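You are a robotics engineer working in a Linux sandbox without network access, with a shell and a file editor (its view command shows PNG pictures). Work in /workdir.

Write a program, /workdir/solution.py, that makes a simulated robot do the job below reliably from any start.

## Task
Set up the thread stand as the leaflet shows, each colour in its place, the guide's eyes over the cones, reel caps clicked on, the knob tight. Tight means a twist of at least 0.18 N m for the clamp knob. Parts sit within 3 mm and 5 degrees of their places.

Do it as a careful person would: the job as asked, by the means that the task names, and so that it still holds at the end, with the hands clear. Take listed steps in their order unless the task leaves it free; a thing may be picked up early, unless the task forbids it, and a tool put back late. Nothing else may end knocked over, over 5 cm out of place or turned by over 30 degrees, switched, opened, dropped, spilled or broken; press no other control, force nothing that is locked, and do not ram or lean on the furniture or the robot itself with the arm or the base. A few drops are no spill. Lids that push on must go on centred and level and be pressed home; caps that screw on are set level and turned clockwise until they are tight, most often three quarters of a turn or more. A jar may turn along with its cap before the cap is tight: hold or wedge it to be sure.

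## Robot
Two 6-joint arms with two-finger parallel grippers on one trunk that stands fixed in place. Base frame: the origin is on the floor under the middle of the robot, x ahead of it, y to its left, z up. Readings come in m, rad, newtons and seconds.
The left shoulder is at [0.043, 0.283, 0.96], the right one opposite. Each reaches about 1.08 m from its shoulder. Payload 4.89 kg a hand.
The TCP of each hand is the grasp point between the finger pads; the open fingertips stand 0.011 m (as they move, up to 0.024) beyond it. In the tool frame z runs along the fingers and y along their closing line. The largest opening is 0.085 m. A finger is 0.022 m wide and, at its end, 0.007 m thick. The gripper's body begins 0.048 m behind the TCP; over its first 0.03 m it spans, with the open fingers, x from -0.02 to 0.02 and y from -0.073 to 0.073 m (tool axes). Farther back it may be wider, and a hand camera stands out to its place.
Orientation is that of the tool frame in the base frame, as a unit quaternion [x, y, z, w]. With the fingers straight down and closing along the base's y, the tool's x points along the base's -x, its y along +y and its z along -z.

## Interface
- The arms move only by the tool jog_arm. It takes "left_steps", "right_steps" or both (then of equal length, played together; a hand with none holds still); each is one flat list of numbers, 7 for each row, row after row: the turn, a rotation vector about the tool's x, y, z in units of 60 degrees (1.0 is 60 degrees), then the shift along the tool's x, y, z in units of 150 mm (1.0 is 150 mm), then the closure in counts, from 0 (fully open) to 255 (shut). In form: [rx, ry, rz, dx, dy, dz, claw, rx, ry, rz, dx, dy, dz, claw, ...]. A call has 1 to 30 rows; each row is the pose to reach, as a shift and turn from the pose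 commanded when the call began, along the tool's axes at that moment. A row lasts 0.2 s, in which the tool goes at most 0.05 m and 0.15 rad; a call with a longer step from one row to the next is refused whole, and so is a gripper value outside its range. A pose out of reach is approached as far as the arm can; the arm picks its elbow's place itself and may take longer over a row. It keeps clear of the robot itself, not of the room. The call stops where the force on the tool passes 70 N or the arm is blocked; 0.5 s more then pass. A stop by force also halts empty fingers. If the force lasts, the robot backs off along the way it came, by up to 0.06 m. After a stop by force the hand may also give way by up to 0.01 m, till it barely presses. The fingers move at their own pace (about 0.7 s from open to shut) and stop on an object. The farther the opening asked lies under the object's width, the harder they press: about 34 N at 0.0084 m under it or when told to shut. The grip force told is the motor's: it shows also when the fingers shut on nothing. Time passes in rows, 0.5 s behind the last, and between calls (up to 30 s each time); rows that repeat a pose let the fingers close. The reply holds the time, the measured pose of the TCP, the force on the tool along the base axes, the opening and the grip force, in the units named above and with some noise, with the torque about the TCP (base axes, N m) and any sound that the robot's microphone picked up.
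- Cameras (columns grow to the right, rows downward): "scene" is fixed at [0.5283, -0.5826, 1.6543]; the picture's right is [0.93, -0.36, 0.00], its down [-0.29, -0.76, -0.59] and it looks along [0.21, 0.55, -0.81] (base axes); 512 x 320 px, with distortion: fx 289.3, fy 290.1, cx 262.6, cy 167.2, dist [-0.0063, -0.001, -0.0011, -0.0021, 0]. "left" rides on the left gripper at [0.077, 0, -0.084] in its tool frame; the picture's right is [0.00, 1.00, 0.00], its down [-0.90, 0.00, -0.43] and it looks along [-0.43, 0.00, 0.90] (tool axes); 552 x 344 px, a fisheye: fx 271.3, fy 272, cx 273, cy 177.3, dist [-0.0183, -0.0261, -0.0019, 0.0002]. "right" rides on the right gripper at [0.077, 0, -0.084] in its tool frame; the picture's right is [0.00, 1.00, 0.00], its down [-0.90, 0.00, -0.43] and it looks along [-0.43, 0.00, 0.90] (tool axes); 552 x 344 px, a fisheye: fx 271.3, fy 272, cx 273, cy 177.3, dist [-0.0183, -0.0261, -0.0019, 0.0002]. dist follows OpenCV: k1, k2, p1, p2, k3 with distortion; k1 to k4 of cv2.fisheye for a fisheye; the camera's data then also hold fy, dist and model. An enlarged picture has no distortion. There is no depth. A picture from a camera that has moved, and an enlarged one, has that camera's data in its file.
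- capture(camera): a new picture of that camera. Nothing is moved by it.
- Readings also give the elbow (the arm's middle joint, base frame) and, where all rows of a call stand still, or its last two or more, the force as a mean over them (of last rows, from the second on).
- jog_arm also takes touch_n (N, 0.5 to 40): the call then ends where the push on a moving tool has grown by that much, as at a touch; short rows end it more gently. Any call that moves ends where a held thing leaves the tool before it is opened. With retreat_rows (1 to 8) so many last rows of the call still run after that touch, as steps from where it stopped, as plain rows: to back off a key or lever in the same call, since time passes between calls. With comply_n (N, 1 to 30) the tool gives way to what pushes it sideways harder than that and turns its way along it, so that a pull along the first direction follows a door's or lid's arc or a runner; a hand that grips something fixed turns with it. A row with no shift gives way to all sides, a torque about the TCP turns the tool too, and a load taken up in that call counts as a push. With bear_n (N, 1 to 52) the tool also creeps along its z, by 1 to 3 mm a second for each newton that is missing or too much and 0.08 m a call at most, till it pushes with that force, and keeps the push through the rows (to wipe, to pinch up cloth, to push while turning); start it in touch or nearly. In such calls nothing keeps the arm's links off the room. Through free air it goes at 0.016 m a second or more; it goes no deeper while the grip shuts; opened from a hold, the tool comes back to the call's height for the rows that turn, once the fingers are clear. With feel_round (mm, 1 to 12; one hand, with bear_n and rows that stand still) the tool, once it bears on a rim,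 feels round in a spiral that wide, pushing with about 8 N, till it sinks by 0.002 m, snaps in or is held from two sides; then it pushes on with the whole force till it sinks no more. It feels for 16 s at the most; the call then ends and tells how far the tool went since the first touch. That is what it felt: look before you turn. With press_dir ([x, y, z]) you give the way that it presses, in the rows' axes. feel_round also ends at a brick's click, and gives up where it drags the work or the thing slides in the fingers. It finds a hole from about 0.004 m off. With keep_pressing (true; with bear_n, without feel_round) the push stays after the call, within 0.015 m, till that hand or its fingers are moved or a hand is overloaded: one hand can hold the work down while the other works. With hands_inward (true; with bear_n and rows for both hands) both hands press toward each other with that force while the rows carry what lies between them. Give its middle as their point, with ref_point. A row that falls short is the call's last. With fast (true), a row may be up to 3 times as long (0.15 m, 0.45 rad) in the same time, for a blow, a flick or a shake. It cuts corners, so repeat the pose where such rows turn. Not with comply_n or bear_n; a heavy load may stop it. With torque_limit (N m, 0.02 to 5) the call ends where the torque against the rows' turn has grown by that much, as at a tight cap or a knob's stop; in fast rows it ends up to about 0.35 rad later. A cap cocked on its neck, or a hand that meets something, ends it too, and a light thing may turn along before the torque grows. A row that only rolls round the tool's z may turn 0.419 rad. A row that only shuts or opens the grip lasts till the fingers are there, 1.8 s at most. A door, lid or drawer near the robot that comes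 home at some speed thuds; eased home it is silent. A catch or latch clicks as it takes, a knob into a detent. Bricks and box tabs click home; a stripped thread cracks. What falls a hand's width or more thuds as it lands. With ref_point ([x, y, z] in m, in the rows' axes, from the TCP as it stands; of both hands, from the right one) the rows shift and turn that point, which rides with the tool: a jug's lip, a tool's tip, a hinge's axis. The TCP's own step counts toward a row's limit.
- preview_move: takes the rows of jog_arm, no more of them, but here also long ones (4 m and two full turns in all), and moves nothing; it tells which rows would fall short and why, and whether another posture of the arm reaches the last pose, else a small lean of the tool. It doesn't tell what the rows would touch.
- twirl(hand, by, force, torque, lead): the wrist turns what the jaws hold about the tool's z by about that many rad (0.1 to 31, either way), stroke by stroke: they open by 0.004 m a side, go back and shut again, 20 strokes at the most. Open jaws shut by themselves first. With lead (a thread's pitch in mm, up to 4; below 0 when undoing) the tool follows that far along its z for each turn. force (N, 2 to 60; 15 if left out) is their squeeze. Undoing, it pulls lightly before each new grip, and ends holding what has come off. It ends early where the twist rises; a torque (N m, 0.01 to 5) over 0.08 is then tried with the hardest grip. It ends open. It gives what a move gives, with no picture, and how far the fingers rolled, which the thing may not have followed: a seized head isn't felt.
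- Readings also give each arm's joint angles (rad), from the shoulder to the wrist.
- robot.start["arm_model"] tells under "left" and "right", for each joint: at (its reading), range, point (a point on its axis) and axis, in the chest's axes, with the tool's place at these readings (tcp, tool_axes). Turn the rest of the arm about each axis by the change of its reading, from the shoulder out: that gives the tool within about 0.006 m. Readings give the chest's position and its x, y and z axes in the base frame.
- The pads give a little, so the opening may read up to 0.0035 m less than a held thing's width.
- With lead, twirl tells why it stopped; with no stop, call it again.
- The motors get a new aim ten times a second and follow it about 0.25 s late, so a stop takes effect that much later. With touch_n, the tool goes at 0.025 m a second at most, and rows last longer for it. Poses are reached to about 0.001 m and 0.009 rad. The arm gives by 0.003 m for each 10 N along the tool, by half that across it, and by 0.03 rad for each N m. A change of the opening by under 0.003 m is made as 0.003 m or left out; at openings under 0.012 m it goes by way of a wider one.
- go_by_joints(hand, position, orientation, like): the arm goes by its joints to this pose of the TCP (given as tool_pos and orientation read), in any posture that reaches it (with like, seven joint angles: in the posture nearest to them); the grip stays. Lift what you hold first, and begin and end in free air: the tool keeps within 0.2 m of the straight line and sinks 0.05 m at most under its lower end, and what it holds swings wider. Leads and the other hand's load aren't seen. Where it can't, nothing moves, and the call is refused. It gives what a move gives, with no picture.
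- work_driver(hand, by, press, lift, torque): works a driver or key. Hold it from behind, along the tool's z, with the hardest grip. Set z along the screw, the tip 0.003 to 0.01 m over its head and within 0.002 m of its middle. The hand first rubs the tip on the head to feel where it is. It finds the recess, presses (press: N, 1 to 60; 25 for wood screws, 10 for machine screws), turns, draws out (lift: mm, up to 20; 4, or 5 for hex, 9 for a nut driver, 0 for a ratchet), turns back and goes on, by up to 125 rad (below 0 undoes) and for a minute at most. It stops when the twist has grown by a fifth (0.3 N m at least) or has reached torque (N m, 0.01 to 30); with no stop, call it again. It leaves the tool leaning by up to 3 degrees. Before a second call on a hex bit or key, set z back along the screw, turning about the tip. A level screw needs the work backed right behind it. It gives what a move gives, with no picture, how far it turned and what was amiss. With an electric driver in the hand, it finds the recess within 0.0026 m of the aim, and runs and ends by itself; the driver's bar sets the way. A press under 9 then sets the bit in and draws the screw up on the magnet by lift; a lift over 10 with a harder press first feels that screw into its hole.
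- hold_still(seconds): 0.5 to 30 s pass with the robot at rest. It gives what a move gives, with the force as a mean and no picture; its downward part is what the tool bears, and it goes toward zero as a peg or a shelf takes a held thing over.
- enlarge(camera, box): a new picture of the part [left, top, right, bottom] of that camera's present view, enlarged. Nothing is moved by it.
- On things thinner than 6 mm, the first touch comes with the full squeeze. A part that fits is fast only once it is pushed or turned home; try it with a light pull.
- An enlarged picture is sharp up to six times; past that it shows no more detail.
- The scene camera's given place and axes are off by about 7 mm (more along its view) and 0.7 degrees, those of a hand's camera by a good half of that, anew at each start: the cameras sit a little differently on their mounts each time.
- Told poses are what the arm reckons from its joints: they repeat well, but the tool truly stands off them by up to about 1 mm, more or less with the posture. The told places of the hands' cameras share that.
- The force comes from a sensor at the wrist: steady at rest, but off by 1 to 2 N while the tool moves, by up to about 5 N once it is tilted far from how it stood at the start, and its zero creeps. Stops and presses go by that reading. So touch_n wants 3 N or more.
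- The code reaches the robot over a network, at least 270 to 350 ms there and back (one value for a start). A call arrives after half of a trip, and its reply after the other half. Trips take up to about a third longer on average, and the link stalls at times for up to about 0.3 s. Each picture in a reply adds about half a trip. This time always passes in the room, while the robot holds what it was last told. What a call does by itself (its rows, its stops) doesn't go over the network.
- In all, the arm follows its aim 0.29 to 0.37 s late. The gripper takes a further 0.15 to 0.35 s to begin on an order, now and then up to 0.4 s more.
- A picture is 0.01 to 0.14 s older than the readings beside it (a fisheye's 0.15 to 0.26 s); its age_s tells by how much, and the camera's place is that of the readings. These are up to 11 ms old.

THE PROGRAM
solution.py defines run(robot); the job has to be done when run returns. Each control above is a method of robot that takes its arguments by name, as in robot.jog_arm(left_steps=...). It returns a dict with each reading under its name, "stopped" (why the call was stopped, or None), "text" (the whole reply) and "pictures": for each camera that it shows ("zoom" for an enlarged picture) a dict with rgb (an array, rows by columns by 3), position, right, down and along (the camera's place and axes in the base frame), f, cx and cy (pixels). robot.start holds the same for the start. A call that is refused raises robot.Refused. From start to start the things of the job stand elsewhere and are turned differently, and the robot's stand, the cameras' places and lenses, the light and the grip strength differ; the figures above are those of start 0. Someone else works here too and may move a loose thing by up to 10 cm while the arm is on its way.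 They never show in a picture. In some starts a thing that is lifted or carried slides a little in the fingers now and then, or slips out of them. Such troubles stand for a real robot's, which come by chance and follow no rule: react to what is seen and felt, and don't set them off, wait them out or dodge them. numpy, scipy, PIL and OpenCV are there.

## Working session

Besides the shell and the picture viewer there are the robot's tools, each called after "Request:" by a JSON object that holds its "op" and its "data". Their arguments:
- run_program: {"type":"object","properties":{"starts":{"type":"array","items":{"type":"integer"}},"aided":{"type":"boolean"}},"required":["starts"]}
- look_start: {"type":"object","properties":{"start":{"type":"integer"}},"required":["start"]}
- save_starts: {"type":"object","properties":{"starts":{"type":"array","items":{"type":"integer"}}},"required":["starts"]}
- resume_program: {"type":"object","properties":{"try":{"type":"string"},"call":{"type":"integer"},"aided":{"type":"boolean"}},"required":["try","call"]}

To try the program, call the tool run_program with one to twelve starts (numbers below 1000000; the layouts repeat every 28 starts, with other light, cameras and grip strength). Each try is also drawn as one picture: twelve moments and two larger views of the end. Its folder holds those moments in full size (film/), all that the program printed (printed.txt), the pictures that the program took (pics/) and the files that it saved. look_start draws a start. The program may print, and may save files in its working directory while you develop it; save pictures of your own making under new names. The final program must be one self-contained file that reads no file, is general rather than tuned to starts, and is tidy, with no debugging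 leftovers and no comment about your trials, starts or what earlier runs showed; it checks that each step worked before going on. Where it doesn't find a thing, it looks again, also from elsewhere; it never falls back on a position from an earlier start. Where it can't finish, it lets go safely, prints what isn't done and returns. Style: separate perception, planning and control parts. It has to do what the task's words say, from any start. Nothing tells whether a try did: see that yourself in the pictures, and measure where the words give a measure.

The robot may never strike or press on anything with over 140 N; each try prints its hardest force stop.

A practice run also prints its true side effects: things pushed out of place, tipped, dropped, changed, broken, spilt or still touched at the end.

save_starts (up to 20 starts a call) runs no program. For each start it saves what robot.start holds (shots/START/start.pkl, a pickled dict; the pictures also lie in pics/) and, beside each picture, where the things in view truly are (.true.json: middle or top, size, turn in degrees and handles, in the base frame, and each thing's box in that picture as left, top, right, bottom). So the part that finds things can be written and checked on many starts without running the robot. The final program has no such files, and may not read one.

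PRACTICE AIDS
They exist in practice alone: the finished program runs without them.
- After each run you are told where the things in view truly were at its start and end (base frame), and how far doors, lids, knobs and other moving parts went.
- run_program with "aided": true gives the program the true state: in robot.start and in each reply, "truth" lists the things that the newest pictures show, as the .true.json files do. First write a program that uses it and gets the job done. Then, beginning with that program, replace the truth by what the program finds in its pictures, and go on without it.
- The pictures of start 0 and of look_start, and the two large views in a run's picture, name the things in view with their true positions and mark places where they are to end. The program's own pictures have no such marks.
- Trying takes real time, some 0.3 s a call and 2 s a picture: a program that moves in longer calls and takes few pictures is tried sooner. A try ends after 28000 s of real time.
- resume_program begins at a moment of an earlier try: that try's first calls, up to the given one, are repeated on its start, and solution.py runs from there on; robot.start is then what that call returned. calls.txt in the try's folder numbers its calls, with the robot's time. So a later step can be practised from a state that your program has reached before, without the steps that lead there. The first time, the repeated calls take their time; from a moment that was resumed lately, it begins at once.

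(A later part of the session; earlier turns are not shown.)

```bash
cd /workdir; sed -n 330,642p dev/b_perception.py; cat dev/off.py dev/x_debug.py dev/x_exp16.py
```

```text
    """The table seen from above: in what share of the views a cell, at that height, has the colour.

    Without a colour, it tells where anything at all stands out by its edges.
    """
    cells = np.dstack([GRID, np.full(GRID.shape[:2], TABLE_HEIGHT + height)])
    votes = voters = 0
    for view in views:
        pixels, free = view.project(cells), view.unexplained(known, 2) if known else view.open_to_view()
        votes = votes + view.sample(view.colour(colour) * free if colour else view.outlined(free), pixels)
        voters = voters + view.sample(free, pixels)
    return votes / np.maximum(voters, 1)


def table_top(views):
    """1 in the cells of the table's top."""
    wooden = cv2.morphologyEx(np.uint8(map_of("wood", 0, views) > 0.45), cv2.MORPH_OPEN, np.ones((5, 5)))
    top = np.zeros(wooden.shape, np.float32)
    if wooden.any():
        cv2.fillConvexPoly(top, cv2.convexHull(cv2.findNonZero(wooden)), 1)
    return top


def patch_kernel(half, yaw, border=0.012):
    """Rewards the colour within the patch and, less so, its absence round it."""
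    cells = int((np.linalg.norm(half) + 1.5 * border) / CELL) + 1
    axis = np.arange(-cells, cells + 1) * CELL
    points = np.stack(np.meshgrid(axis, axis, indexing="ij"), axis=-1) @ yaw_turn(yaw)[:2, :2]
    outside = box_distance(np.abs(points) - half) if np.ndim(half) else np.linalg.norm(points, axis=-1) - half
    patch, round_it = outside < 0, (outside > 0.002) & (outside < border)
    return np.float32(patch / patch.sum() - 0.6 * round_it / round_it.sum())


def candidates(kind, views, region, count):
    """Rough poses at which the kind's patch of colour shows, best first, with their scores."""
    colour, height, half = PATCHES[kind]
    shown = map_of(colour, height, views) * region
    yaws = np.arange(-180, 0, 4) * DEG if np.ndim(half) else [0.0]
    scores = np.array([cv2.filter2D(shown, -1, patch_kernel(half, yaw), borderType=cv2.BORDER_CONSTANT)
                       for yaw in yaws])
    best = scores.max(axis=0)
    for _ in range(count):
        cell = np.unravel_index(best.argmax(), best.shape)
        if best[cell] < 0.15:
            return
        pose = Pose([*GRID[cell], TABLE_HEIGHT], yaw_turn(yaws[scores[:, cell[0], cell[1]].argmax()]))
        if kind == "leaflet":
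            pose = pose * Pose([0, -half[1], 0.002], turn([np.pi / 2 - LEAFLET_LEAN, 0, 0]))
        yield pose, float(best[cell])
        best[np.linalg.norm(GRID - GRID[cell], axis=-1) < max(np.min(half), 0.022)] = 0


def settle(kind, pose, views, others, reach=0.012):
    """Fits a thing that stands on the table near a rough pose, trying each way round."""
    if not np.ndim(PATCHES[kind][2]):
        return fit_pose(Thing(kind, pose), views, others, LYING_FLAT[:5] + [0], reach)
    ways = {"base": (0, 180), "guide": (0, 180), "block": (0, 90)}.get(kind, (0,))
    sweep = np.linspace(-1, 1, 7) * (15 if kind == "block" else 4.5) * DEG
    fits = [fit_pose(Thing(kind, Pose(pose.p, yaw_turn(way * DEG) @ pose.R)), views, others, LYING_FLAT,
                     reach, sweep) for way in ways]
    return max(fits, key=lambda fit: fit.support)


EXPECTED = {"leaflet": 1, "base": 1, "block": 1, "mast": 1, "guide": 1, "red cone": 1, "yellow cone": 1,
            "blue cone": 1, "green reel": 1, "purple reel": 1, "holder": 3, "cushion": 1, "knob": 1, "cap": 2}
HOST_SPREADS = {"base": [0.001, 0.001, 0.0007, 0, 0, 0.004], "mast": [0.0007, 0.0007, 0.0005, 0.012, 0.012, 0.02],
                "guide": [0.002, 0.002, 0.001, 0.01, 0.01, 0.03]}


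def least_support(kind):
    """What a fit needs to be believed; wooden things stand out little from the table."""
    return {"block": 0.42, "cushion": 0.5, "mast": 0.5}.get(kind, 0.6)


def overlaps(thing, others):
    return any(other.distance(thing.skin()).min() < -0.004 or thing.distance(other.skin()).min() < -0.004
               for other in others if np.linalg.norm(other.pose.p - thing.pose.p) < 0.3)


def find(kind, count, views, known, region):
    """Up to `count` things of that kind on the table, apart from the known things."""
    ranked = []
    for pose, score in candidates(kind, views, region, 12 if kind == "leaflet" else count + 3):
        fit = settle(kind, pose, views, known, 0.03 if kind == "leaflet" else 0.012)
        if fit.support > least_support(kind) and score > 0.25:
            ranked.append((fit.support + 0.5 * score, Thing(kind, fit.pose)))
    found = []
    for _, thing in sorted(ranked, key=lambda pair: -pair[0]):
        if len(found) < count and not overlaps(thing, known + found):
            found.append(thing)
    return found


def find_base(views, region, former=None, mounted=()):
    """The base, whichever way round at first; later it has been shifted, along with what was mounted on it."""
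    ranked = []
    for (pose, _), way in itertools.product(candidates("base", views, region, 1), (0, np.pi)):
        base = Thing("base", Pose(pose.p, yaw_turn(way) @ pose.R))
        if former and abs(wrap(base.pose.yaw - former.pose.yaw)) > np.pi / 2:
            continue
        riders = [Thing(thing.kind, base.pose * former.pose.inverse() * thing.pose) for thing in mounted]
        fits = [base_in_view(base, view, riders) for view in views]
        if former:
            base.pose = max(fits, key=lambda fit: fit.support * fit.count).pose
            base.pose = Pose([*base.pose.p[:2], former.pose.p[2]], yaw_turn(base.pose.yaw))
        ranked.append((sum(fit.support for fit in fits), way, base))
    return max(ranked)[2] if ranked else None


# How a part that has fallen over shows: its colour, the middle of that along its axis, its height and its area.
FALLEN = {"mast": ("white", 0.1, 0.008, 0.003), "guide": ("white", 0.007, 0.01, 0.004),
          "holder": ("white", 0.016, 0.018, 0.0018), "cushion": ("pink", 0.027, 0.022, 0.0006),
          "cap": ("black", 0.005, 0.008, 0.0004), "knob": ("black", 0.014, 0.012, 0.0005),
          **{f"{colour} cone": (colour, 0.05, 0.028, 0.004) for colour in CONE_COLOURS},
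          **{f"{colour} reel": (colour, 0.0275, 0.016, 0.001) for colour in REEL_COLOURS}}


def inner_top(top, things):
    """The table's top without its rim and the strip behind the leaflet's foot, where other colours show."""
    inner = cv2.erode(top, np.ones((11, 11)))
    for leaflet in (thing for thing in things if thing.kind == "leaflet"):
        local = (GRID - leaflet.pose.p[:2]) @ yaw_turn(leaflet.pose.yaw)[:2, :2]
        inner[(np.abs(local[..., 0]) < LEAFLET_SIZE[0] / 2 + 0.015) & (local[..., 1] > 0)] = 0
    return inner


def patches_in(shown, narrowest, kind, lost_at):
    """The patches of a map that are about as large as such a part, likeliest first: poses whose x runs along them."""
    _, _, height, area = FALLEN[kind]
    solid = cv2.morphologyEx(np.uint8(shown > 0.55), cv2.MORPH_OPEN, np.ones((narrowest, narrowest)))
    count, labels = cv2.connectedComponents(solid)
    ranked = []
    for label in range(1, count):
        cells = GRID[labels == label] - CELL / 2
        mismatch = abs(np.log(len(cells) * CELL ** 2 / area))
        if mismatch < 1.7:
            x, y = np.linalg.eigh(np.cov(cells.T))[1][:, 1]
            pose = Pose([*cells.mean(axis=0), TABLE_HEIGHT + height], yaw_turn(np.arctan2(y, x)))
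            ranked.append((mismatch + np.linalg.norm((pose.p - lost_at)[:2]) / 0.2, pose))
    return [pose for _, pose in sorted(ranked, key=lambda pair: pair[0])]


def traces(kind, views, known, top, lost_at):
    """Where such a part may be, however it lies: where its colour shows, else where any unknown thing does."""
    colour, _, height, _ = FALLEN[kind]
    region = inner_top(top, known)
    coloured = map_of(colour, height, views, [thing for thing in known if thing.kind != "base"])
    found = patches_in(coloured * region, 2, kind, lost_at)[:3]
    outlined = patches_in(map_of(None, height, views, known) * cv2.erode(region, np.ones((9, 9))), 4, kind, lost_at)
    return found + [pose for pose in outlined if all(np.linalg.norm(pose.p - seen.p) > 0.04 for seen in found)][:2]


def resting_ways(kind, heading):
    """The ways in which a part may be turned that lies along a heading, or any way if it is not long."""
    long = kind.endswith(("cone", "mast", "guide"))
    yaws = heading + np.arange(0, 360, 180 if long else 20) * DEG
    ways = [yaw_turn(yaw) for yaw in yaws[:{"guide": 2, "mast": 0}.get(kind, 1)]]
    return ways + [axes for tilt in RESTING_TILTS.get(kind, ()) for axes in tilted_ways(kind, tilt, yaws)]


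def leaning_ways(kind, heading):
    """The ways in which a part may be turned that is propped up on something."""
    if kind == "guide":
        return [axes @ turn([0, pitch * DEG, 0]) for axes in resting_ways(kind, heading) for pitch in (-14, -6, 6, 14)]
    if kind == "mast":
        return [axes for tilt in (68, 80, 100, 112) for axes in tilted_ways(kind, tilt, (heading, heading + np.pi))]
    return [axes for tilt, step in ((18, 45), (42, 30), (66, 30), (90, 30), (130, 30), (162, 45))
            for axes in tilted_ways(kind, tilt, heading + np.arange(0, 360, step) * DEG)]


def tilted_ways(kind, tilt, yaws):
    rolls = (0, np.pi / 2) if kind == "mast" else (0,)
    return [yaw_turn(yaw) @ turn([0, tilt * DEG, 0]) @ yaw_turn(roll)
            for yaw in yaws[:1 if tilt == 180 else None] for roll in rolls]


def fit_freely(kind, fit, views, others):
    """Improves a fit by searching about each axis in turn, with nothing held fixed."""
    for axis in 2 * [*np.eye(3)]:
        thing = Thing(kind, fit.pose)
        trial = fit_pose(thing, views, others, [0.005] * 3 + [0.1] * 3, 0.008, np.arange(-4, 5) * 4 * DEG,
                         Pose(thing.middle, turn(axis * np.pi / 2)))
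        fit = max(fit, trial, key=Fit.weight)
    return fit


def lacks_colour(thing, views):
    """A cushion on its face has the outline of an upright one; only the colour of its dome tells them apart."""
    dome = thing.pose.apply([[FALLEN[thing.kind][1] * UP]])
    return (thing.kind == "cushion" and thing.pose.tilt < 60 * DEG
            and all(view.sample(view.colour("pink"), view.project(dome)) < 0.5 for view in views))


def locate_fallen(kind, trace, views, others):
    """Fits a part at a trace in each way that it may lie or lean, on the table or on the base; gives the best fit."""
    base = next(thing for thing in others if thing.kind == "base")
    over_plate = base.distance(np.array([[*trace.p[:2], TABLE_HEIGHT + 0.007]]))[0]

    def fitted(axes, floor):
        thing = Thing(kind, resting(kind, axes, FALLEN[kind][1] * UP, trace.p, TABLE_HEIGHT + floor))
        turns = kind == "guide" or 0.1 < thing.pose.tilt < 3
        fit = fit_pose(thing, views, others, LYING_FLAT[:5] + [0.1 * turns], 0.016,
                       np.arange(-3, 4) * 3 * DEG if turns else (0.0,), Pose(trace.p))
        return Fit(fit.pose) if lacks_colour(Thing(kind, fit.pose), views) else fit

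    fits = [fitted(axes, PLATE_TOP * (over_plate < 0)) for axes in resting_ways(kind, trace.yaw)]
    best = max(fits, key=Fit.weight)
    note("   ways", sorted([(round(f.support, 2), f.count, round(f.pose.tilt / DEG)) for f in fits])[::-1][:6])  # DEV
    if best.support > 0.85 or not best.count:
        return best
    fits += [fitted(axes, PLATE_TOP * (over_plate < -0.006)) for axes in leaning_ways(kind, trace.yaw)]
    likeliest = sorted(fits, key=Fit.weight)[-6:]
    propped = max((fit_freely(kind, fit, views, others) for fit in likeliest), key=Fit.weight)
    return propped if propped.support > best.support + 0.08 else best


def locate_mast(pose, views, others):
    """The mast that stands near a pose; its edges tell which way round it is."""
    fits = [fit_pose(Thing("mast", pose * Pose(R=yaw_turn(way))), views, others,
                     [0.003, 0.003, 0.001, 0.005, 0.005, 0.03], 0.006) for way in (0, np.pi / 2)]
    return fits[1] if fits[1].support > fits[0].support + 0.08 else fits[0]


def locate_loose(thing, views, others):
    """Fits a thing again that should still be where it was."""
    others = [other for other in others if other is not thing]
    if thing.kind == "mast" and thing.pose.tilt < 0.3:
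        return locate_mast(thing.pose, views, others)
    turns = thing.kind in ("base", "block", "guide", "leaflet") or thing.pose.tilt > 0.3
    return fit_pose(thing, views, others, LYING_FLAT[:5] + [0.05 * turns], 0.008)


def locate_held(held, view, others, height_known=False):
    """Fits the thing between the fingers. It may have sunk or, less likely, slid aside or swung on the pads."""
    pads = Pose(view.tool.apply([0, 0, 0.015]), yaw_turn(azimuth_of(view.tool)) @ turn([np.pi / 2, 0, 0]))
    expected, squash = view.tool * held.pose, 0.03 * (held.kind not in PERIODS)

    def fitted(sink, swing, spread, reach=0.0, yaws=(0.0,)):
        thing = Thing(held.kind, expected.nudged([0, -sink, 0, 0, 0, swing], pads))
        spread = [*spread[:2], 0.0005, 0.006, 0.006, spread[2]]
        return fit_pose(thing, [view], others, spread, reach, yaws, pads, squash)

    def merit(fit):
        slide = pads.inverse() * fit.pose * expected.inverse() * pads
        aside, upward, _ = slide.p
        return (fit.support - abs(aside) / 0.05 - abs(slide.yaw) / (140 * DEG)
                - (abs(upward) / 0.03 if height_known or upward > 0 else min(-upward / 0.15, 0.07)))

    firm = fitted(0.0, 0.0, (0.0007, 0.0005, 0.008))
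    if merit(firm) > 0.9:
        return firm
    in_the_fingers = Thing(held.kind, expected).skin()[:, 2].max() - pads.p[2] + 0.011
    fits = [fitted(sink, 0.0, (0.0004, 0.0015, 0.004))
            for sink in np.arange(0.0025, np.clip(in_the_fingers, 0.011, 0.034), 0.0025)]
    fits += [fitted(0.0, swing * DEG, (0.0015, 0.003, 0.03), 0.009, np.array([-2, 0, 2]) * DEG)
             for swing in (-12, -6, 0, 6, 12) if firm.count >= 28]
    moved = max(fits, key=merit)
    return moved if merit(moved) > merit(firm) + 0.04 else firm


def slide_along_sight(pose, tool, height):
    """A pose moved along the camera's line of sight, where a picture tells least, till it is that much higher."""
    sight = pose.p - tool.apply(CAMERA_PLACE)
    return pose.shifted(sight * np.sign(height) * max(abs(height) - 0.001, 0) / sight[2])


def locate_seated(thing, rise, views, others):
    """Fits a part that should be on its seat, but may be stuck up to `rise` over it."""
    spread = [0.0008, 0.0008, 0.003, 0.02, 0.02, 0.03 * (thing.kind in HOST_SPREADS)]
    best = fit_pose(thing, views, others, spread)
    if best.support < 0.8:
        for height in np.arange(0.002, rise + 0.004, 0.004):
            fit = fit_pose(Thing(thing.kind, thing.pose.raised(height)), views, others, spread, 0.002)
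            best = fit if fit.support > best.support + 0.05 else best
    return best


def vanished(thing, view, others):
    """Whether a thing ought to show plainly in the view, and does not."""
    fit = fit_pose(thing, [view], others, LYING_FLAT[:5] + [0], 0.008)
    return fit.count > 35 and fit.support < 0.3


def strangers(view, things, place, top, radius=0.13):
    """The area of the largest coloured patch on the table near a place that no known thing accounts for."""
    unexplained = view.unexplained(things, int(0.008 / view.pixel_size(place)))
    coloured = np.max([view.colour(name) for name in COLOURS if name not in ("wood", "tan", "black")], axis=0)
    cells = view.project(np.dstack([GRID, np.full(top.shape, TABLE_HEIGHT)]))
    near = (np.linalg.norm(GRID - place[:2], axis=-1) < radius) * cv2.erode(top, np.ones((9, 9)))
    patches = np.uint8(view.sample(coloured * unexplained, cells) * near > 0.5)
    count, _, sizes, _ = cv2.connectedComponentsWithStats(patches)
    return sizes[1:, cv2.CC_STAT_AREA].max() * CELL ** 2 if count > 1 else 0.0


# Where the leaflet's drawings show the cones and the reels, pin by pin, and how large a spot is read.
CONE_DRAWINGS = [([(0.133, 0.222), (0.152, 0.219), (0.170, 0.216)], (0.004, 0.010)),
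                 ([(-0.047, 0.046), (-0.024, 0.042), (-0.002, 0.038)], (0.004, 0.009)),
                 ([(0.086, 0.050), (0.126, 0.050), (0.165, 0.050)], (0.011, 0.011))]
REEL_DRAWINGS = [([(-0.161, 0.136), (-0.140, 0.134)], (0.006, 0.008))]


def read_colours(leaflet, views, colours, drawings):
    """The colours in the order of their pins, or None if the pictures leave doubt."""
    spot = np.stack(np.meshgrid(np.linspace(-1, 1, 9), np.linspace(-1, 1, 9), [0.0]), axis=-1)[:, :, 0]
    shares = np.zeros((len(colours), len(colours)))
    for view, (places, half) in itertools.product(views, drawings):
        for pin, place in enumerate(places):
            pixels = view.project(leaflet.pose.apply(spot * (*half, 0) + (*place, 0)))
            for i, colour in enumerate(colours):
                shares[pin, i] += view.sample(view.colour(colour) * view.open_to_view(), pixels).mean()
    orders = sorted((-shares[range(len(colours)), order].sum(), order)
                    for order in itertools.permutations(range(len(colours))))
    note("leaflet", shares.round(2).tolist())  # DEV
    return [colours[i] for i in orders[0][1]] if orders[1][0] - orders[0][0] > 0.3 else None
"""offline helpers"""
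import sys,glob,json,re,time,pickle
sys.path.insert(0,'/workdir/tmp')
from truth import truth
for f in sorted(glob.glob('/workdir/dev/[a-e]_*.py')): exec(compile(open(f).read(),f,'exec'))
np.set_printoptions(precision=4,suppress=True,linewidth=170)
CAM_R=np.array([[0,1,0],[-0.9029,0,-0.4299],[-0.4299,0,0.9029]]).T
def load(f,mount=None,opening=0.085):
    j=json.load(open(f[:-4]+'.json')); j['rgb']=cv2.imread(f)[:,:,::-1]
    v=View(j,None,opening,np.zeros(6) if mount is None else mount); v.tool=v.told*Pose(CAMERA_PLACE,CAM_R).inverse(); v.name=f
    return v
NAMES={'thread stand base':'base','cone holder':'holder','red overlock cone':'red cone','yellow overlock cone':'yellow cone','blue overlock cone':'blue cone','green cotton reel':'green reel','purple cotton reel':'purple reel','pin cushion':'cushion','guide mast':'mast','thread guide':'guide','reel cap':'cap','clamp knob':'knob'}
def true_things(s):
    out=[]
    for t in truth(s%28):
        if t['name'] not in NAMES: continue
        k=NAMES[t['name']]; P=Pose([*t['centre'][:2],t['foot_top_z'][0]],yaw_turn(t['yaw']*DEG))
        if k=='guide': P=P*Pose([0,0.0235,0])
        out.append(Thing(k,P))
        if k=='mast': out.append(Thing('block',P.raised(-0.006)))
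    return out
def draw(view,things,others=None,scale=2,crop=None):
    im=(view.rgb[:,:,::-1]*255).astype(np.uint8).copy()
    im[view.open_to_view()<0.5,0]=90
    im=cv2.resize(im,None,fx=scale,fy=scale,interpolation=cv2.INTER_CUBIC)
    for t in things:
        e=EdgeSet.of_thing(view,t,[o for o in (others if others is not None else things) if o is not t])
        if not len(e): continue
        e.match(t.pose,2.5); ok=(e.found>0.5)&(np.abs(e.misfit(t.pose))<1.5)
        for u,o in zip(e.projected(t.pose)[0],ok):
            cv2.circle(im,tuple(np.round(((u+0.5)*scale-0.5)*8).astype(int)),int(5*scale),(0,255,0) if o else (0,0,255),-1,cv2.LINE_AA,3)
    return im
def sheet(ims,cols,f='/workdir/tmp/g.png'):
    ims=list(ims)
    while len(ims)%cols: ims.append(ims[0]*0)
    cv2.imwrite(f,np.vstack([np.hstack(ims[i:i+cols]) for i in range(0,len(ims),cols)]))
def survey_views(d):
    F=sorted(glob.glob(d+'/pics/*zoom.png')); m={h:np.zeros(6) for h in HANDS}
    return [load(f,m['right' if i in(1,3) else 'left']) for i,f in enumerate(F)],m

def calviews(d):
    s=int(d.split('start')[1]); vs,m=survey_views(d); M,p,R=pickle.load(open(f'/workdir/tmp/cal{s}.pkl','rb'))
    for h in HANDS: m[h][:]=M[h]
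    return s,vs
def layout(s):
    T=true_things(s); L=pickle.load(open('/workdir/tmp/leaflets.pkl','rb'))
    T.append(Thing('leaflet',Pose(*L[s]) if s in L else Pose([1.04,0.03,0.742],yaw_turn(-np.pi/2)@turn([np.pi/3,0,0]))))
    return T
def runviews(d):
    F=sorted(glob.glob(d+'/pics/*zoom.png')); V=pickle.load(open(d+'/views.pkl','rb')); out=[]
    F=F[len(F)-len(V):] if len(F)>len(V) else F
    for f,r in zip(F,V):
        v=load(f,r['mount'].copy(),r['opening']); v.tool=Pose(*r['tool']); v.hand=r['hand']
        v.things=[Thing(k,Pose(p,R)) for k,p,R in r['things']]
        v.held=r['held'] and Thing(r['held'][0],Pose(*r['held'][1:])); out.append(v)
    return out
def note(*a): pass
def say(*a): pass


import pickle, time
np.set_printoptions(precision=4, suppress=True, linewidth=250)
LOG = open("log.txt", "w")
VIEWS = []
def note(*a):
    print(*a, file=LOG, flush=True)
def say(*a):
    note('SAY', *a)
def keep_view(arm, view):
    VIEWS.append(dict(hand=arm.hand, tool=(view.tool.p, view.tool.R), opening=view.opening, mount=arm.mount.copy(), told=view.told.p,
                      held=arm.held and (arm.held.kind, arm.held.pose.p, arm.held.pose.R),
                      things=[(t.kind, t.pose.p, t.pose.R) for t in JOB[0].things]))
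    note("  view", len(VIEWS) - 1, "t", arm.reply.get("t"))
    pickle.dump(VIEWS, open("views.pkl", "wb"))
JOB = []
def mm(v): return np.round(1000 * np.asarray(v), 1)
def show(fit, ref):
    d = ref.inverse() * fit.pose
    return "sup %.2f n %d shift %s turn %s" % (fit.support, fit.count, mm(fit.pose.p - ref.p), np.round(turn_vector(fit.pose.R @ ref.R.T) / DEG, 1))


_follow, _take, _survey = Arm.follow, Job.take, Job.survey
DROP = {"left": 1, "share": None, "rng": None}
def survey(self):
    _survey(self)
    DROP["rng"] = np.random.default_rng(int(1e6 * abs(self.one("base").pose.p[0])))
    self.places = self.places[:1]
def take(self, plan):
    _take(self, plan)
    if DROP["left"]:
        DROP["left"] -= 1
        DROP["share"] = DROP["rng"].uniform(0.05, 0.85)
def follow(self, poses, free=True, **options):
    if self.held and DROP["share"] is not None and len(poses) > 5:
        share, DROP["share"] = DROP["share"], None
        cut = max(1, int(share * len(poses)))
        steps = self.rows(poses[:cut])[f"{self.hand}_steps"]
        self.set_opening(self.opening + 0.012)
        rest = poses[cut:cut + 4]
        steps += self.rows(rest)[f"{self.hand}_steps"]
        self.take_reply(self.robot.jog_arm(**{f"{self.hand}_steps": steps}), rest[-1], True)
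        say("DROP", self.held.kind, "share %.2f" % share, self.load.pose.p)
        _follow(self, [self.aim] * 3, False)
        self.set_opening(0); _follow(self, [self.aim], False)
        return "dropped on purpose"
    return _follow(self, poses, free, **options)
Arm.follow, Job.take, Job.survey = follow, take, survey
Job.tighten = Job.straighten = Job.draw_base = lambda self, place: None
```

```bash
cd /workdir; sed -n 1,330p dev/e_job.py
```

```text
# ======================================================================================
# The job
# ======================================================================================

OVER_PARTS, OVER_MAST = 0.135, 0.25  # heights over the table that clear the loose parts, and the mast
ATTEMPTS, MOST_MOVES = 9, 6
SEATED = 0.003  # a part that stops no higher than this over its seat is home
TIGHT, GENTLE = 0.34, 0.07  # N m: what the knob is tightened with, and what cannot loosen it
MOST_TURNS = 11
DRAG_LIMIT = 22  # N: more than it takes to slide the base
# Sets of views of the table: the camera's place (y toward the hand's own side), azimuth and lean in degrees.
LOOKOUTS = [[((0.56, 0.14, 1.25), 0, 14), ((0.56, 0.42, 1.25), 0, 14)],
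            [((0.72, 0.52, 1.22), -65, 4), ((0.66, 0.08, 1.22), 35, 0)],
            [((0.68, 0.32, 1.20), -20, 20), ((0.50, 0.25, 1.20), 10, -5)]]


class Job:
    """What is known of the table, and the steps that change it."""

    def __init__(self, robot):
        self.arms = {hand: Arm(robot, hand) for hand in HANDS}
        self.busy = None
        self.things = []
        self.places = []
        self.filled = {}  # the part that is mounted at each place
        self.top = None
        self.plan = None
        self.objections = 0  # how often the present step may still be broken off because something has been moved
        self.trouble_spot = None
        JOB.append(self); self.info = ""  # DEV

    def one(self, kind):
        return next((thing for thing in self.things if thing.kind == kind), None)

    @property
    def mounted(self):
        return list(self.filled.values())

    @property
    def loose(self):
        return [thing for thing in self.things if thing.kind != "base" and thing not in self.mounted]

    @property
    def holding(self):
        return next((arm for arm in self.arms.values() if arm.held), None)

    # ---- Getting about

    def travel(self, arm, goal, headroom=OVER_MAST):
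        arm.move(plan_route(arm.body, arm.aim, goal, self.things, headroom))

    def park(self, arm):
        self.travel(arm, Pose([0.42, SIDE[arm.hand] * 0.5, 1.12], tool_axes(0, 0)))

    def engage(self, hand):
        """Gives that arm, after the other one has got out of its way."""
        if self.busy not in (None, hand):
            self.park(self.arms[self.busy])
        self.busy = hand
        return self.arms[hand]

    # ---- Looking

    def overview(self, lookouts):
        views = []
        for hand in sorted(HANDS[::-1], key=lambda hand: hand != self.busy):
            arm = self.engage(hand)
            for place, azimuth, lean in lookouts:
                axes = tool_axes(SIDE[hand] * azimuth * DEG, lean * DEG)
                goal = Pose(np.array(place) * [1, SIDE[hand], 1] - axes @ CAMERA_PLACE, axes)
                if arm.held:
                    goal = goal.raised(max(TABLE_HEIGHT + OVER_MAST + arm.body.depth(goal) - goal.p[2], 0))
                else:
                    arm.set_opening(WIDEST)
                self.travel(arm, within_reach(hand, goal))
                views.append(arm.look(past_load=True))
        return views

    def close_views(self, base):
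        views = []
        for hand in sorted(HANDS, key=lambda hand: hand != self.busy):
            arm = self.engage(hand)
            for distance in (0.34, 0.38, 0.42, 0.46):
                goal = within_reach(hand, viewpoint(base.pose.p, distance, -SIDE[hand] * 85 * DEG, 10 * DEG))
                if arm.body.room(goal, skin_of(self.things)) > 0.04:
                    break
            self.travel(arm, goal)
            views.append(arm.look(MEDIUM))
        return views

    def survey(self):
        """Calibrates the cameras on the base, finds the kit and reads its places off the leaflet."""
        mounts = [arm.mount for arm in self.arms.values()]
        for lookouts in [LOOKOUTS[0]] + LOOKOUTS:
            for mount in mounts:
                mount[:] = 0
            views = self.overview(lookouts)
            self.top = table_top(views)
            base = find_base(views, self.top)
            if not base or calibrate(base, views, mounts) < 0.7:
                continue
            self.things = [base]
            self.take_stock(views)
            support = calibrate(base, views + self.close_views(base), mounts, self.things[1:])
            say("calibrated %.2f" % support, base.pose.p, "%.1f" % (base.pose.yaw / DEG), mm(mounts[0]), mm(mounts[1]))  # DEV
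            if support > 0.78:
                break
        else:
            raise Setback("the base could not be made out")
        for lookouts in LOOKOUTS[1:] + [None]:
            self.take_stock(views)
            leaflet = self.one("leaflet")
            cones = leaflet and read_colours(leaflet, views, CONE_COLOURS, CONE_DRAWINGS)
            reels = leaflet and read_colours(leaflet, views, REEL_COLOURS, REEL_DRAWINGS)
            if cones and reels and not self.missing():
                self.places = assembly_places(cones, reels)
                return
            say("survey again:", self.missing(), cones, reels)  # DEV
            if lookouts:
                views = views[-4:] * bool(self.missing()) + self.overview(lookouts)
        raise Setback(f"not made out: {', '.join(self.missing()) or 'the colours on the leaflet'}")

    def missing(self):
        """The kinds of which fewer are accounted for than the kit has."""
        known = [thing.kind for thing in self.things] + [arm.held.kind for arm in self.arms.values() if arm.held]
        return [kind for kind, count in EXPECTED.items() for _ in range(count - known.count(kind))]

    def look_closely(self, target, subject=None):
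        arm = self.engage("left" if target[1] > 0 else "right")
        arm.set_opening(WIDEST)
        views = []
        for tool in vantage_points(arm.hand, target, self.things, subject):
            self.travel(arm, tool, OVER_PARTS)
            views.append(arm.look())
        return views

    def examine(self, kind, patches):
        """Looks closely at patches that may be a part of that kind, however it lies; tells whether one of them is."""
        best = Fit(None)
        for patch in patches:
            fit = locate_fallen(kind, patch, self.look_closely(patch.p), self.things)
            say("   examined", kind, "sup %.2f" % fit.support, fit.count, fit.pose.p, "tilt %.0f" % (fit.pose.tilt / DEG))  # DEV
            if fit.support > 0.6 and fit.count > 40 and not overlaps(Thing(kind, fit.pose), self.things):
                best = max(best, fit, key=Fit.weight)
            if best.support > 0.72 and best.count > 80:
                break
        if best.count:
            self.things.append(Thing(kind, best.pose))
        return best.count > 0

    def take_stock(self, views, closely=False):
        """Keeps the loose things that are still where they were, and looks for the others.

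        Parts that may have fallen over are told from afar by their colour alone and then looked at `closely`.
        """
        for thing in self.loose:
            fit = locate_loose(thing, views, self.things)
            if fit.support > least_support(thing.kind):
                thing.pose = fit.pose
            elif fit.count > 20:
                self.things.remove(thing)
        for kind in dict.fromkeys(self.missing()):
            if kind == "mast" and self.one("block"):
                fit = locate_mast(self.one("block").pose.raised(MAST_IN_BLOCK), views, self.things)
                self.things += [Thing(kind, fit.pose)] * int(fit.support > least_support(kind))
            elif kind != "mast" and not (closely and kind in FALLEN):
                self.things += find(kind, self.missing().count(kind), views, self.things, self.top)
        for kind in [kind for kind in self.missing() if closely and kind in FALLEN]:
            self.examine(kind, traces(kind, views, self.things, self.top, self.trouble_spot))
        for t in self.things: note("   ", t.kind, t.pose.p, "%.0f" % (t.pose.yaw / DEG))  # DEV

    def look_round(self, wanted):
        """Looks over the table anew, from other places too as long as something is not found."""
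        for lookouts in LOOKOUTS:
            views = self.overview(lookouts)
            base = self.one("base")
            fit = locate_loose(base, views, self.things)
            if fit.support < 0.7:
                found = find_base(views, self.top, base, self.mounted)
                if found:
                    self.move_base(found.pose)
                    fit = locate_loose(base, views, self.things)
            self.move_base(fit.pose)
            self.take_stock(views, closely=not self.holding)
            say("   looked round: base %.2f" % fit.support, "missing", self.missing())  # DEV
            if fit.support > 0.45 and not set(self.missing()) - {"block", "leaflet"}:
                return
        if wanted in self.missing() and not any(thing.kind == wanted for thing in self.loose):
            raise Failure(f"the {wanted} is not to be found")

    def move_base(self, pose):
        base = self.one("base")
        for thing in self.mounted:
            thing.pose = pose * base.pose.inverse() * thing.pose
        base.pose = pose

    def track(self, kind, view, hiding=()):
        """Brings the pose of a host up to date."""
        host = self.one(kind)
        yaws = np.arange(-7, 8) * DEG if kind == "guide" else (0.0,)
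        fit = fit_pose(host, [view], self.things + list(hiding), HOST_SPREADS[kind], 0.005, yaws)
        note("track", kind, show(fit, host.pose))  # DEV
        if fit.count < 20:
            return
        if fit.support < 0.5:
            raise Setback(f"the {kind} is not where it was")
        if kind == "base":
            self.move_base(fit.pose)
        else:
            host.pose = fit.pose

    def watch(self, view, place, hiding=()):
        """Objects if something has turned up, or gone from its place, near where the hand is going."""
        things = self.things + list(hiding)
        near = [thing for thing in self.loose if thing.kind != "leaflet" and abs(thing.pose.p[2] - TABLE_HEIGHT) < 0.009
                and np.linalg.norm((thing.pose.p - place)[:2]) < 0.25]
        if self.objections and (strangers(view, things, place, self.top) > 0.0004
                                or any(vanished(thing, view, things) for thing in near)):
            self.objections -= 1
            raise Setback("something has been moved")

    # ---- Taking a part

    def refit(self, part, view):
        """Brings the pose of the part up to date, and minds its neighbours."""
        fit = locate_loose(part, [view], self.things)
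        note("refit", part.kind, show(fit, part.pose))  # DEV
        if fit.count >= (60 if part.toppled else 20):
            if fit.support < least_support(part.kind) - 0.1 * part.toppled:
                self.things.remove(part)
                raise Setback(f"the {part.kind} is not where it was")
            turned = abs(wrap(fit.pose.yaw - part.pose.yaw)) > 1
            part.pose = fit.pose
            if turned:
                raise Setback(f"the {part.kind} stands the other way round")
        self.watch(view, part.middle)

    def grasp(self, plan, relocate):
        """Shuts the fingers on a part; `relocate` brings its pose up to date from the views on the way down."""
        arm, part = self.engage(plan.hand), plan.part
        arm.set_opening(plan.grip.to_take)
        grasp = part.pose * plan.take
        lowest = grasp.p[2] - arm.body.depth(grasp)
        over, high = part.skin()[:, 2].max() + 0.02 - lowest, TABLE_HEIGHT + OVER_PARTS - lowest
        self.travel(arm, within_reach(arm.hand, grasp.raised(max(over, high))), OVER_PARTS)
        relocate(arm.look())
        if high > over + 0.02:
            arm.move(glide(arm.aim, within_reach(arm.hand, (part.pose * plan.take).raised(over)), 0.02))
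            relocate(arm.look(MEDIUM))
        grasp = part.pose * plan.take
        arm.move(glide(arm.aim, within_reach(arm.hand, grasp.raised(over - 0.012))))
        arm.approach(grasp)
        arm.grip(0)
        if not -0.004 < arm.opening - plan.grip.width < 0.003:
            arm.grip(plan.grip.to_take)
            raise Setback(f"the fingers did not close on the {part.kind}")
        return arm

    def draw_base(self, _):
        """Slides the base a little nearer by its socket, if one of its places would be too hard to reach."""
        base = self.one("base")
        plan = plan_slide(base, self.places, self.things)
        if not plan:
            return
        say("slide", mm(plan.place.seat.p - base.pose.p), plan.hand, plan.grip.width)  # DEV
        arm = self.grasp(plan, lambda view: self.track("base", view))
        start, goal = arm.tool, arm.aim.shifted((plan.place.seat.p - base.pose.p) * [1, 1, 0])
        blocked = arm.feel_along(glide(arm.aim, goal, 0.004) + [goal], DRAG_LIMIT)
        self.move_base(base.pose.shifted((arm.tool.p - start.p) * [1, 1, 0]))
        arm.grip(plan.grip.to_take)
        arm.aim = arm.tool
        arm.rise(CONE_PIN_TOP)
        view = arm.look()
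        self.move_base(locate_loose(base, [view], self.things).pose)
        self.track("base", view)
        say("slid", blocked, mm(plan.place.seat.p - base.pose.p), "%.1f" % (base.pose.yaw / DEG))  # DEV
        if blocked:
            raise Setback("the base does not slide freely")

    def take(self, plan):
        part = plan.part
        arm = self.grasp(plan, lambda view: self.refit(part, view))
        in_hand = arm.tool.inverse() * part.pose
        arm.held = Thing(part.kind, in_hand.shifted([0, -in_hand.apply(plan.grip.point)[1], 0]))
        self.things.remove(part)
        self.plan = plan
        seat = plan.place.pose(self.things)
        on_host = np.linalg.norm((part.pose.p - seat.p)[:2]) < 0.01
        arm.rise(max(LIFT * (0.5 + 0.5 * (part.kind == "mast")),
                     on_host * (seat.p[2] + plan.place.rise + 0.01 - part.pose.p[2])), 0.01)

    # ---- Putting it in its place

    def still_holds(self, arm):
        if arm.held and arm.opening < self.plan.grip.width - 0.005:
            arm.held = None
        return arm.held is not None

    def sight(self, arm, place, height_known=False):
        """Looks at the part in the fingers and at its host; gives the tool's pose that seats the part."""
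        if not self.still_holds(arm):
            raise Setback(f"the {place.kind} has slipped from the fingers")
        if place.kind == "mast":
            arm.held.pose = squared(arm.held.pose)
        view = arm.look()
        fit = locate_held(arm.held, view, self.things, height_known)
        note("held", place.kind, show(fit, arm.load.pose), "in tool", mm(view.tool.local(fit.pose.p) - arm.held.pose.p))  # DEV
        if fit.support > 0.45:
            arm.held.pose = view.tool.inverse() * fit.pose
        if place.host:
            self.track(place.host, view, [arm.load])
        seat, yaw = place.pose(self.things).p, arm.load.pose.yaw
        self.watch(view, seat, [arm.load])
        if place.host and place.kind in PERIODS:
            yaw += wrap(self.one("base").pose.yaw - yaw, PERIODS[place.kind])
        return Pose(seat, yaw_turn(yaw)) * arm.held.pose.inverse()

    def lower(self, arm, goal, top, bottom, marks, force=5.0):
        """Lowers the part from `top` toward `bottom` over its seat till it touches; gives the height reached."""
        arm.feel_along([goal.raised(height) for height in descent(top, bottom, marks)], force)
        return arm.tool.p[2] - goal.p[2]

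    def enter(self, arm, place, goal, bottom):
        """Sets the part onto its host, trying beside the aim where it meets the rim; gives the height reached."""
        for tries, shift in enumerate([np.zeros(3)] + search_pattern(azimuth_of(goal))):
            aim, top = goal.shifted(shift), max(place.rise + 0.004, arm.aim.p[2] - goal.p[2])
            arm.move([aim.raised(top)])
            height = self.lower(arm, aim, top, bottom, (place.rise, bottom + 0.006))
```

```bash
cd /workdir; sed -n 330,604p dev/e_job.py
```

```text
            height = self.lower(arm, aim, top, bottom, (place.rise, bottom + 0.006))
            note("enter", tries, mm(shift), "height", mm(height))  # DEV
            if not place.host or height < place.rise - BITES.get(place.kind, 0.006):
                self.tries = tries  # DEV
                return goal, height
            if tries:
                arm.rise(0.004)
            else:
                goal = self.sight_again(arm, place, place.rise - height)
        raise Setback(f"the {place.kind} does not go on")

    def sight_again(self, arm, place, higher):
        """The part has met its host's top, which tells that it is so much higher in the fingers than was thought."""
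        arm.held.pose = arm.tool.inverse() * slide_along_sight(arm.load.pose, arm.tool, higher)
        arm.rise(HOVER)
        arm.move([arm.aim.shifted(self.sidestep(place))])
        return self.sight(arm, place, height_known=True)

    def sidestep(self, place):
        """The guide would hide the mast, so it is looked at from beside it."""
        return -0.035 * self.one("base").pose.R[:, 1] * (place.host == "mast")

    def press_home(self, arm, place, goal, height):
        """Brings a part that is on its host the rest of the way down."""
        if place.kind == "cap":
            for force in (15, 24, 32):
                arm.bear_down(force, 4)
                if arm.heard("snap"):
                    return
            raise Setback("the cap does not click on")
        for _ in range(3):
            if height < SEATED + self.plan.drop:
                return
            arm.aim = arm.tool
            eased = Pose([*arm.aim.p[:2], goal.p[2]], arm.aim.R)
            height = self.lower(arm, eased, height, self.plan.drop or -0.006, (0,), 8.0)
            note("press", mm(height))  # DEV
        if height > place.rise - 0.015 and place.kind == "mast":
            raise Setback("the mast does not go down")

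    def let_go(self, arm, pose):
        """Leaves the part, which should now be at that pose, and lifts the hand clear of it."""
        part = Thing(arm.held.kind, pose)
        arm.grip(self.plan.grip.to_leave)
        arm.aim, arm.held = arm.tool, None
        self.things.append(part)
        arm.rise(max(part.skin()[:, 2].max() + 0.02 - (arm.aim.p[2] - arm.body.depth(arm.aim)), 0.02))
        return part

    def put(self, arm):
        """Sets the held part down as planned; gives it, and whether it was felt to reach its seat."""
        plan, place = self.plan, self.plan.place
        hover = (place.pose(self.things) * plan.put).raised(place.hover)
        self.travel(arm, hover.shifted(self.sidestep(place)), OVER_PARTS)
        goal, plan.offered = self.sight(arm, place), True
        goal, height = self.enter(arm, place, goal, plan.drop or -0.007)
        first = height  # DEV
        if place.host and place.kind != "knob":
            self.press_home(arm, place, goal, height)
        self.info = "%s %s%d tries %d h %.1f>%.1f" % (place.kind, arm.hand[0], round(np.arcsin(-plan.take.R[2, 0]) / DEG), self.tries, 1000 * first, 1000 * (arm.tool.p[2] - goal.p[2]))  # DEV
        felt_home = arm.tool.p[2] - goal.p[2] < SEATED
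        return self.let_go(arm, goal * arm.held.pose), felt_home

    def turn_over(self, arm):
        """Sets a part that had toppled down in its new way, and looks how it has settled."""
        goal = self.plan.place.seat * self.plan.put
        self.travel(arm, goal.raised(HOVER), OVER_PARTS)
        self.lower(arm, goal, HOVER, -0.002, (0,), 4.0)
        part = self.let_go(arm, arm.load.pose)
        self.things.remove(part)
        heading = np.arctan2(part.pose.R[1, 2], part.pose.R[0, 2])
        if not self.examine(part.kind, [Pose(part.pose.apply(FALLEN[part.kind][1] * UP), yaw_turn(heading))]):
            raise Setback(f"the {part.kind} has not stayed where it was set down")

    def confirm(self, part, place, views, felt_home):
        """Counts the part as mounted if the views show it in its place; gives where they show it, if anywhere."""
        for view in views:
            self.track("base", view)
        seat = Pose(place.pose(self.things).p, part.pose.R)
        fit = locate_seated(Thing(part.kind, seat), place.rise, views, [t for t in self.things if t is not part])
        off = seat.inverse() * fit.pose
        say(self.info, "| sup %.2f" % fit.support, fit.count, mm(off.p), "tilt %.1f yaw %.1f" % (off.tilt / DEG, off.yaw / DEG))  # DEV
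        self.info = "again"  # DEV
        if fit.count < 25 or fit.support < (0.6 if felt_home else 0.68):
            return None
        highest = 0.01 if part.kind in ("knob", "mast") else SEATED + 0.002 * felt_home
        if np.linalg.norm(off.p[:2]) < 0.004 and off.p[2] < highest and off.tilt < 5 * DEG:
            part.pose = fit.pose if part.kind == "guide" else place.pose(self.things)
            self.filled[place] = part
        return fit.pose

    def examine_place(self, part, place, felt_home=False):
        """Takes a close look at a part that is thought to be at its place: it sits, is stuck or is not there."""
        shown = self.confirm(part, place, self.look_closely(part.middle, part), felt_home)
        if not shown:
            self.things.remove(part)
        elif place not in self.filled:
            part.pose = shown

    def check(self, arm, part, place, felt_home):
        """Looks whether the part sits in its place, from elsewhere too if that leaves doubt."""
        self.confirm(part, place, [arm.look()], felt_home)
        if place not in self.filled:
            self.examine_place(part, place, felt_home)
        if place not in self.filled:
            raise Setback(f"the {part.kind} does not sit in its place")

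    def fit_part(self, place):
        """One try at a step of the leaflet; the part may have to be stood up or brought nearer first."""
        for moves in itertools.count():
            if place in self.filled:
                return
            if moves == MOST_MOVES:
                raise Setback(f"the {place.kind} could not be brought to its place")
            if not self.holding:
                plan = plan_step(place, self.loose, self.things, self.top)
                if not plan:
                    raise Setback(f"there is no way to bring the {place.kind} to its place")
                note("==", place.kind, plan.hand, "cost %.1f" % plan.cost, plan.grip, plan.drop, plan.place.host)  # DEV
                self.take(plan)
            elif not self.plan.turning:
                self.plan = replan_put(self.plan, self.holding.held, place, self.things, self.top)
            arm = self.engage(self.plan.hand)
            if self.plan.turning:
                self.turn_over(arm)
                continue
            part, felt_home = self.put(arm)
            if self.plan.place is place:
                self.check(arm, part, place, felt_home)
            else: say("staged", self.info)  # DEV

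    # ---- The knob

    def inspect_knob(self, arm, place):
        """Looks at the top of the mast; gives the knob's height over the guide and the guide's turn on the base."""
        view, knob = arm.look(), self.one("knob")
        self.track("base", view)
        self.track("guide", view)
        seat = Pose(self.one("guide").pose.apply(GUIDE_TOP * UP))
        fit = locate_seated(Thing("knob", seat), 0.01, [view], [t for t in self.things if t is not knob])
        note("knob", show(fit, seat))  # DEV
        if fit.support < least_support("knob"):
            del self.filled[place]
            raise Setback("the knob is not on the mast")
        knob.pose = Pose([*(seat.p + fit.pose.p)[:2] / 2, seat.p[2]])
        say("knob height %.1f, guide askew %.1f" % (1000 * (fit.pose.p[2] - seat.p[2]), wrap(self.one("guide").pose.yaw - self.one("base").pose.yaw) / DEG))  # DEV
        return fit.pose.p[2] - seat.p[2], wrap(self.one("guide").pose.yaw - self.one("base").pose.yaw)

    def go_to_knob(self, place):
        """Brings the open hand over the knob; gives the arm and the strokes that it can make there."""
        self.fit_part(place)
        strokes = plan_strokes(self.one("knob"), self.things)
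        if not strokes:
            raise Setback("there is no way to turn the knob")
        arm = self.engage(strokes.hand)
        arm.set_opening(KNOB_GRIP.to_take)
        self.travel(arm, (Pose(self.one("knob").pose.p) * strokes.tool).raised(LIFT), OVER_PARTS)
        return arm, strokes

    def straddle_knob(self, arm, strokes):
        """Lowers the open fingers round the knob; gives its axis and the tool's pose."""
        axis = self.one("knob").pose.p
        start = Pose(axis) * strokes.tool
        arm.move([start.raised(0.026)])
        arm.approach(start)
        return axis, start

    def tighten(self, place):
        """Screws the knob down stroke by stroke; once it binds, it is wrenched tight."""
        arm, strokes = self.go_to_knob(place)
        binding = self.inspect_knob(arm, place)[0] < 0.0015
        axis, start = self.straddle_knob(arm, strokes)
        turned, limit = 0.0, 0.55 * TIGHT
        while not (binding and arm.wrench(axis, -20 * DEG, TIGHT)):
            if binding:
                limit = min(limit + 0.1 * TIGHT, TIGHT)
            else:
                arm.grip(0)
            if abs(arm.opening - KNOB_GRIP.width) > 0.004 or turned > MOST_TURNS * 2 * np.pi:
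                arm.grip(KNOB_GRIP.to_take)
                raise Setback("the knob does not get tight")
            binding = not binding and bool(arm.swing(axis, -strokes.sweep, 0.13, torque_limit=limit))
            swept = wrap(azimuth_of(start) - azimuth_of(arm.tool))
            turned += swept
            note("stroke %.0f" % (swept / DEG), binding)  # DEV
            arm.grip(KNOB_GRIP.width + 0.012)
            arm.swing(axis, swept, 0.135)
            arm.follow([start])
        say("tight after %.2f turns" % (turned / 2 / np.pi))  # DEV
        arm.grip(KNOB_GRIP.to_take)
        arm.rise(LIFT)
        if self.inspect_knob(arm, place)[0] > 0.0035:
            raise Setback("the knob is not down on the guide")

    def straighten(self, place):
        """Tightening turns the guide as far as the mast has play; the mast is turned back, with little torque."""
        arm, strokes = self.go_to_knob(place)
        askew = self.inspect_knob(arm, place)[1]
        for _ in range(3):
            if abs(askew) < 1.5 * DEG:
                return
            axis, start = self.straddle_knob(arm, strokes)
            play_used_up = arm.wrench(axis, -askew, GENTLE)
            arm.grip(KNOB_GRIP.to_take)
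            arm.move([start.raised(LIFT)])
            askew = self.inspect_knob(arm, place)[1]
            if play_used_up and abs(askew) < 3 * DEG:
                return
        if abs(askew) > 4 * DEG:
            raise Setback("the guide stands askew")

    # ---- The whole

    def persist(self, action, place):
        """Does a step; after a setback it frees the hand, looks over the table and tries again."""
        self.objections = 2
        for attempt in range(ATTEMPTS):
            try:
                if attempt:
                    self.back_off()
                    self.look_for_lost(place)
                    self.look_round(place.kind)
                return action(place)
            except Setback as setback:
                print(f"{place.kind}: {setback}")
                note("SETBACK", setback)  # DEV
        raise Failure(f"the {place.kind} could not be fitted")

    def back_off(self):
        arm = self.arms[self.busy]
        self.still_holds(arm)
        arm.aim, self.trouble_spot = arm.tool, arm.tool.p
        arm.follow([within_reach(arm.hand, pose) for pose in glide(arm.aim, arm.aim.raised(LIFT), 0.01)])

    def look_for_lost(self, place):
        """A part that is lost right over its place may have dropped into it."""
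        seat = place.pose(self.things).p
        if place.kind in self.missing() and not self.holding and np.linalg.norm((self.trouble_spot - seat)[:2]) < 0.05:
            self.things.append(Thing(place.kind, Pose(seat, self.one("base").pose.R)))
            self.examine_place(self.things[-1], place)

    def withdraw(self):
        """Sets down what a hand still holds, and takes the hands away."""
        for arm in sorted(self.arms.values(), key=lambda arm: arm.hand != self.busy):
            if self.still_holds(arm) and self.plan.turning:
                self.turn_over(self.engage(arm.hand))
            elif arm.held:
                self.objections = 0
                self.plan = replan_put(self.plan, arm.held, None, self.things, self.top)
                self.put(self.engage(arm.hand))
        if self.busy:
            self.park(self.arms[self.busy])


def run(robot):
    job = Job(robot)
    to_do = ["find the kit"]
    try:
        job.survey()
        first, last = job.places[0], job.places[-1]
        steps = ([("bring the base within reach", job.draw_base, first)]
                 + [(f"fit the {place.kind}", job.fit_part, place) for place in job.places]
                 + [("tighten the knob", job.tighten, last), ("straighten the guide", job.straighten, last)])
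        to_do = [name for name, _, _ in steps]
        for _, action, place in steps:
            job.persist(action, place)
            to_do.pop(0)
    except (Setback, Failure, robot.Refused) as reason:
        print(f"Stopped: {reason}. Not done: {', '.join(to_do)}.")
    try:
        job.withdraw()
    except (Setback, robot.Refused) as reason:
        print(f"The hands could not be taken away: {reason}.")
    if not to_do:
        print("The thread stand is set up.")
```

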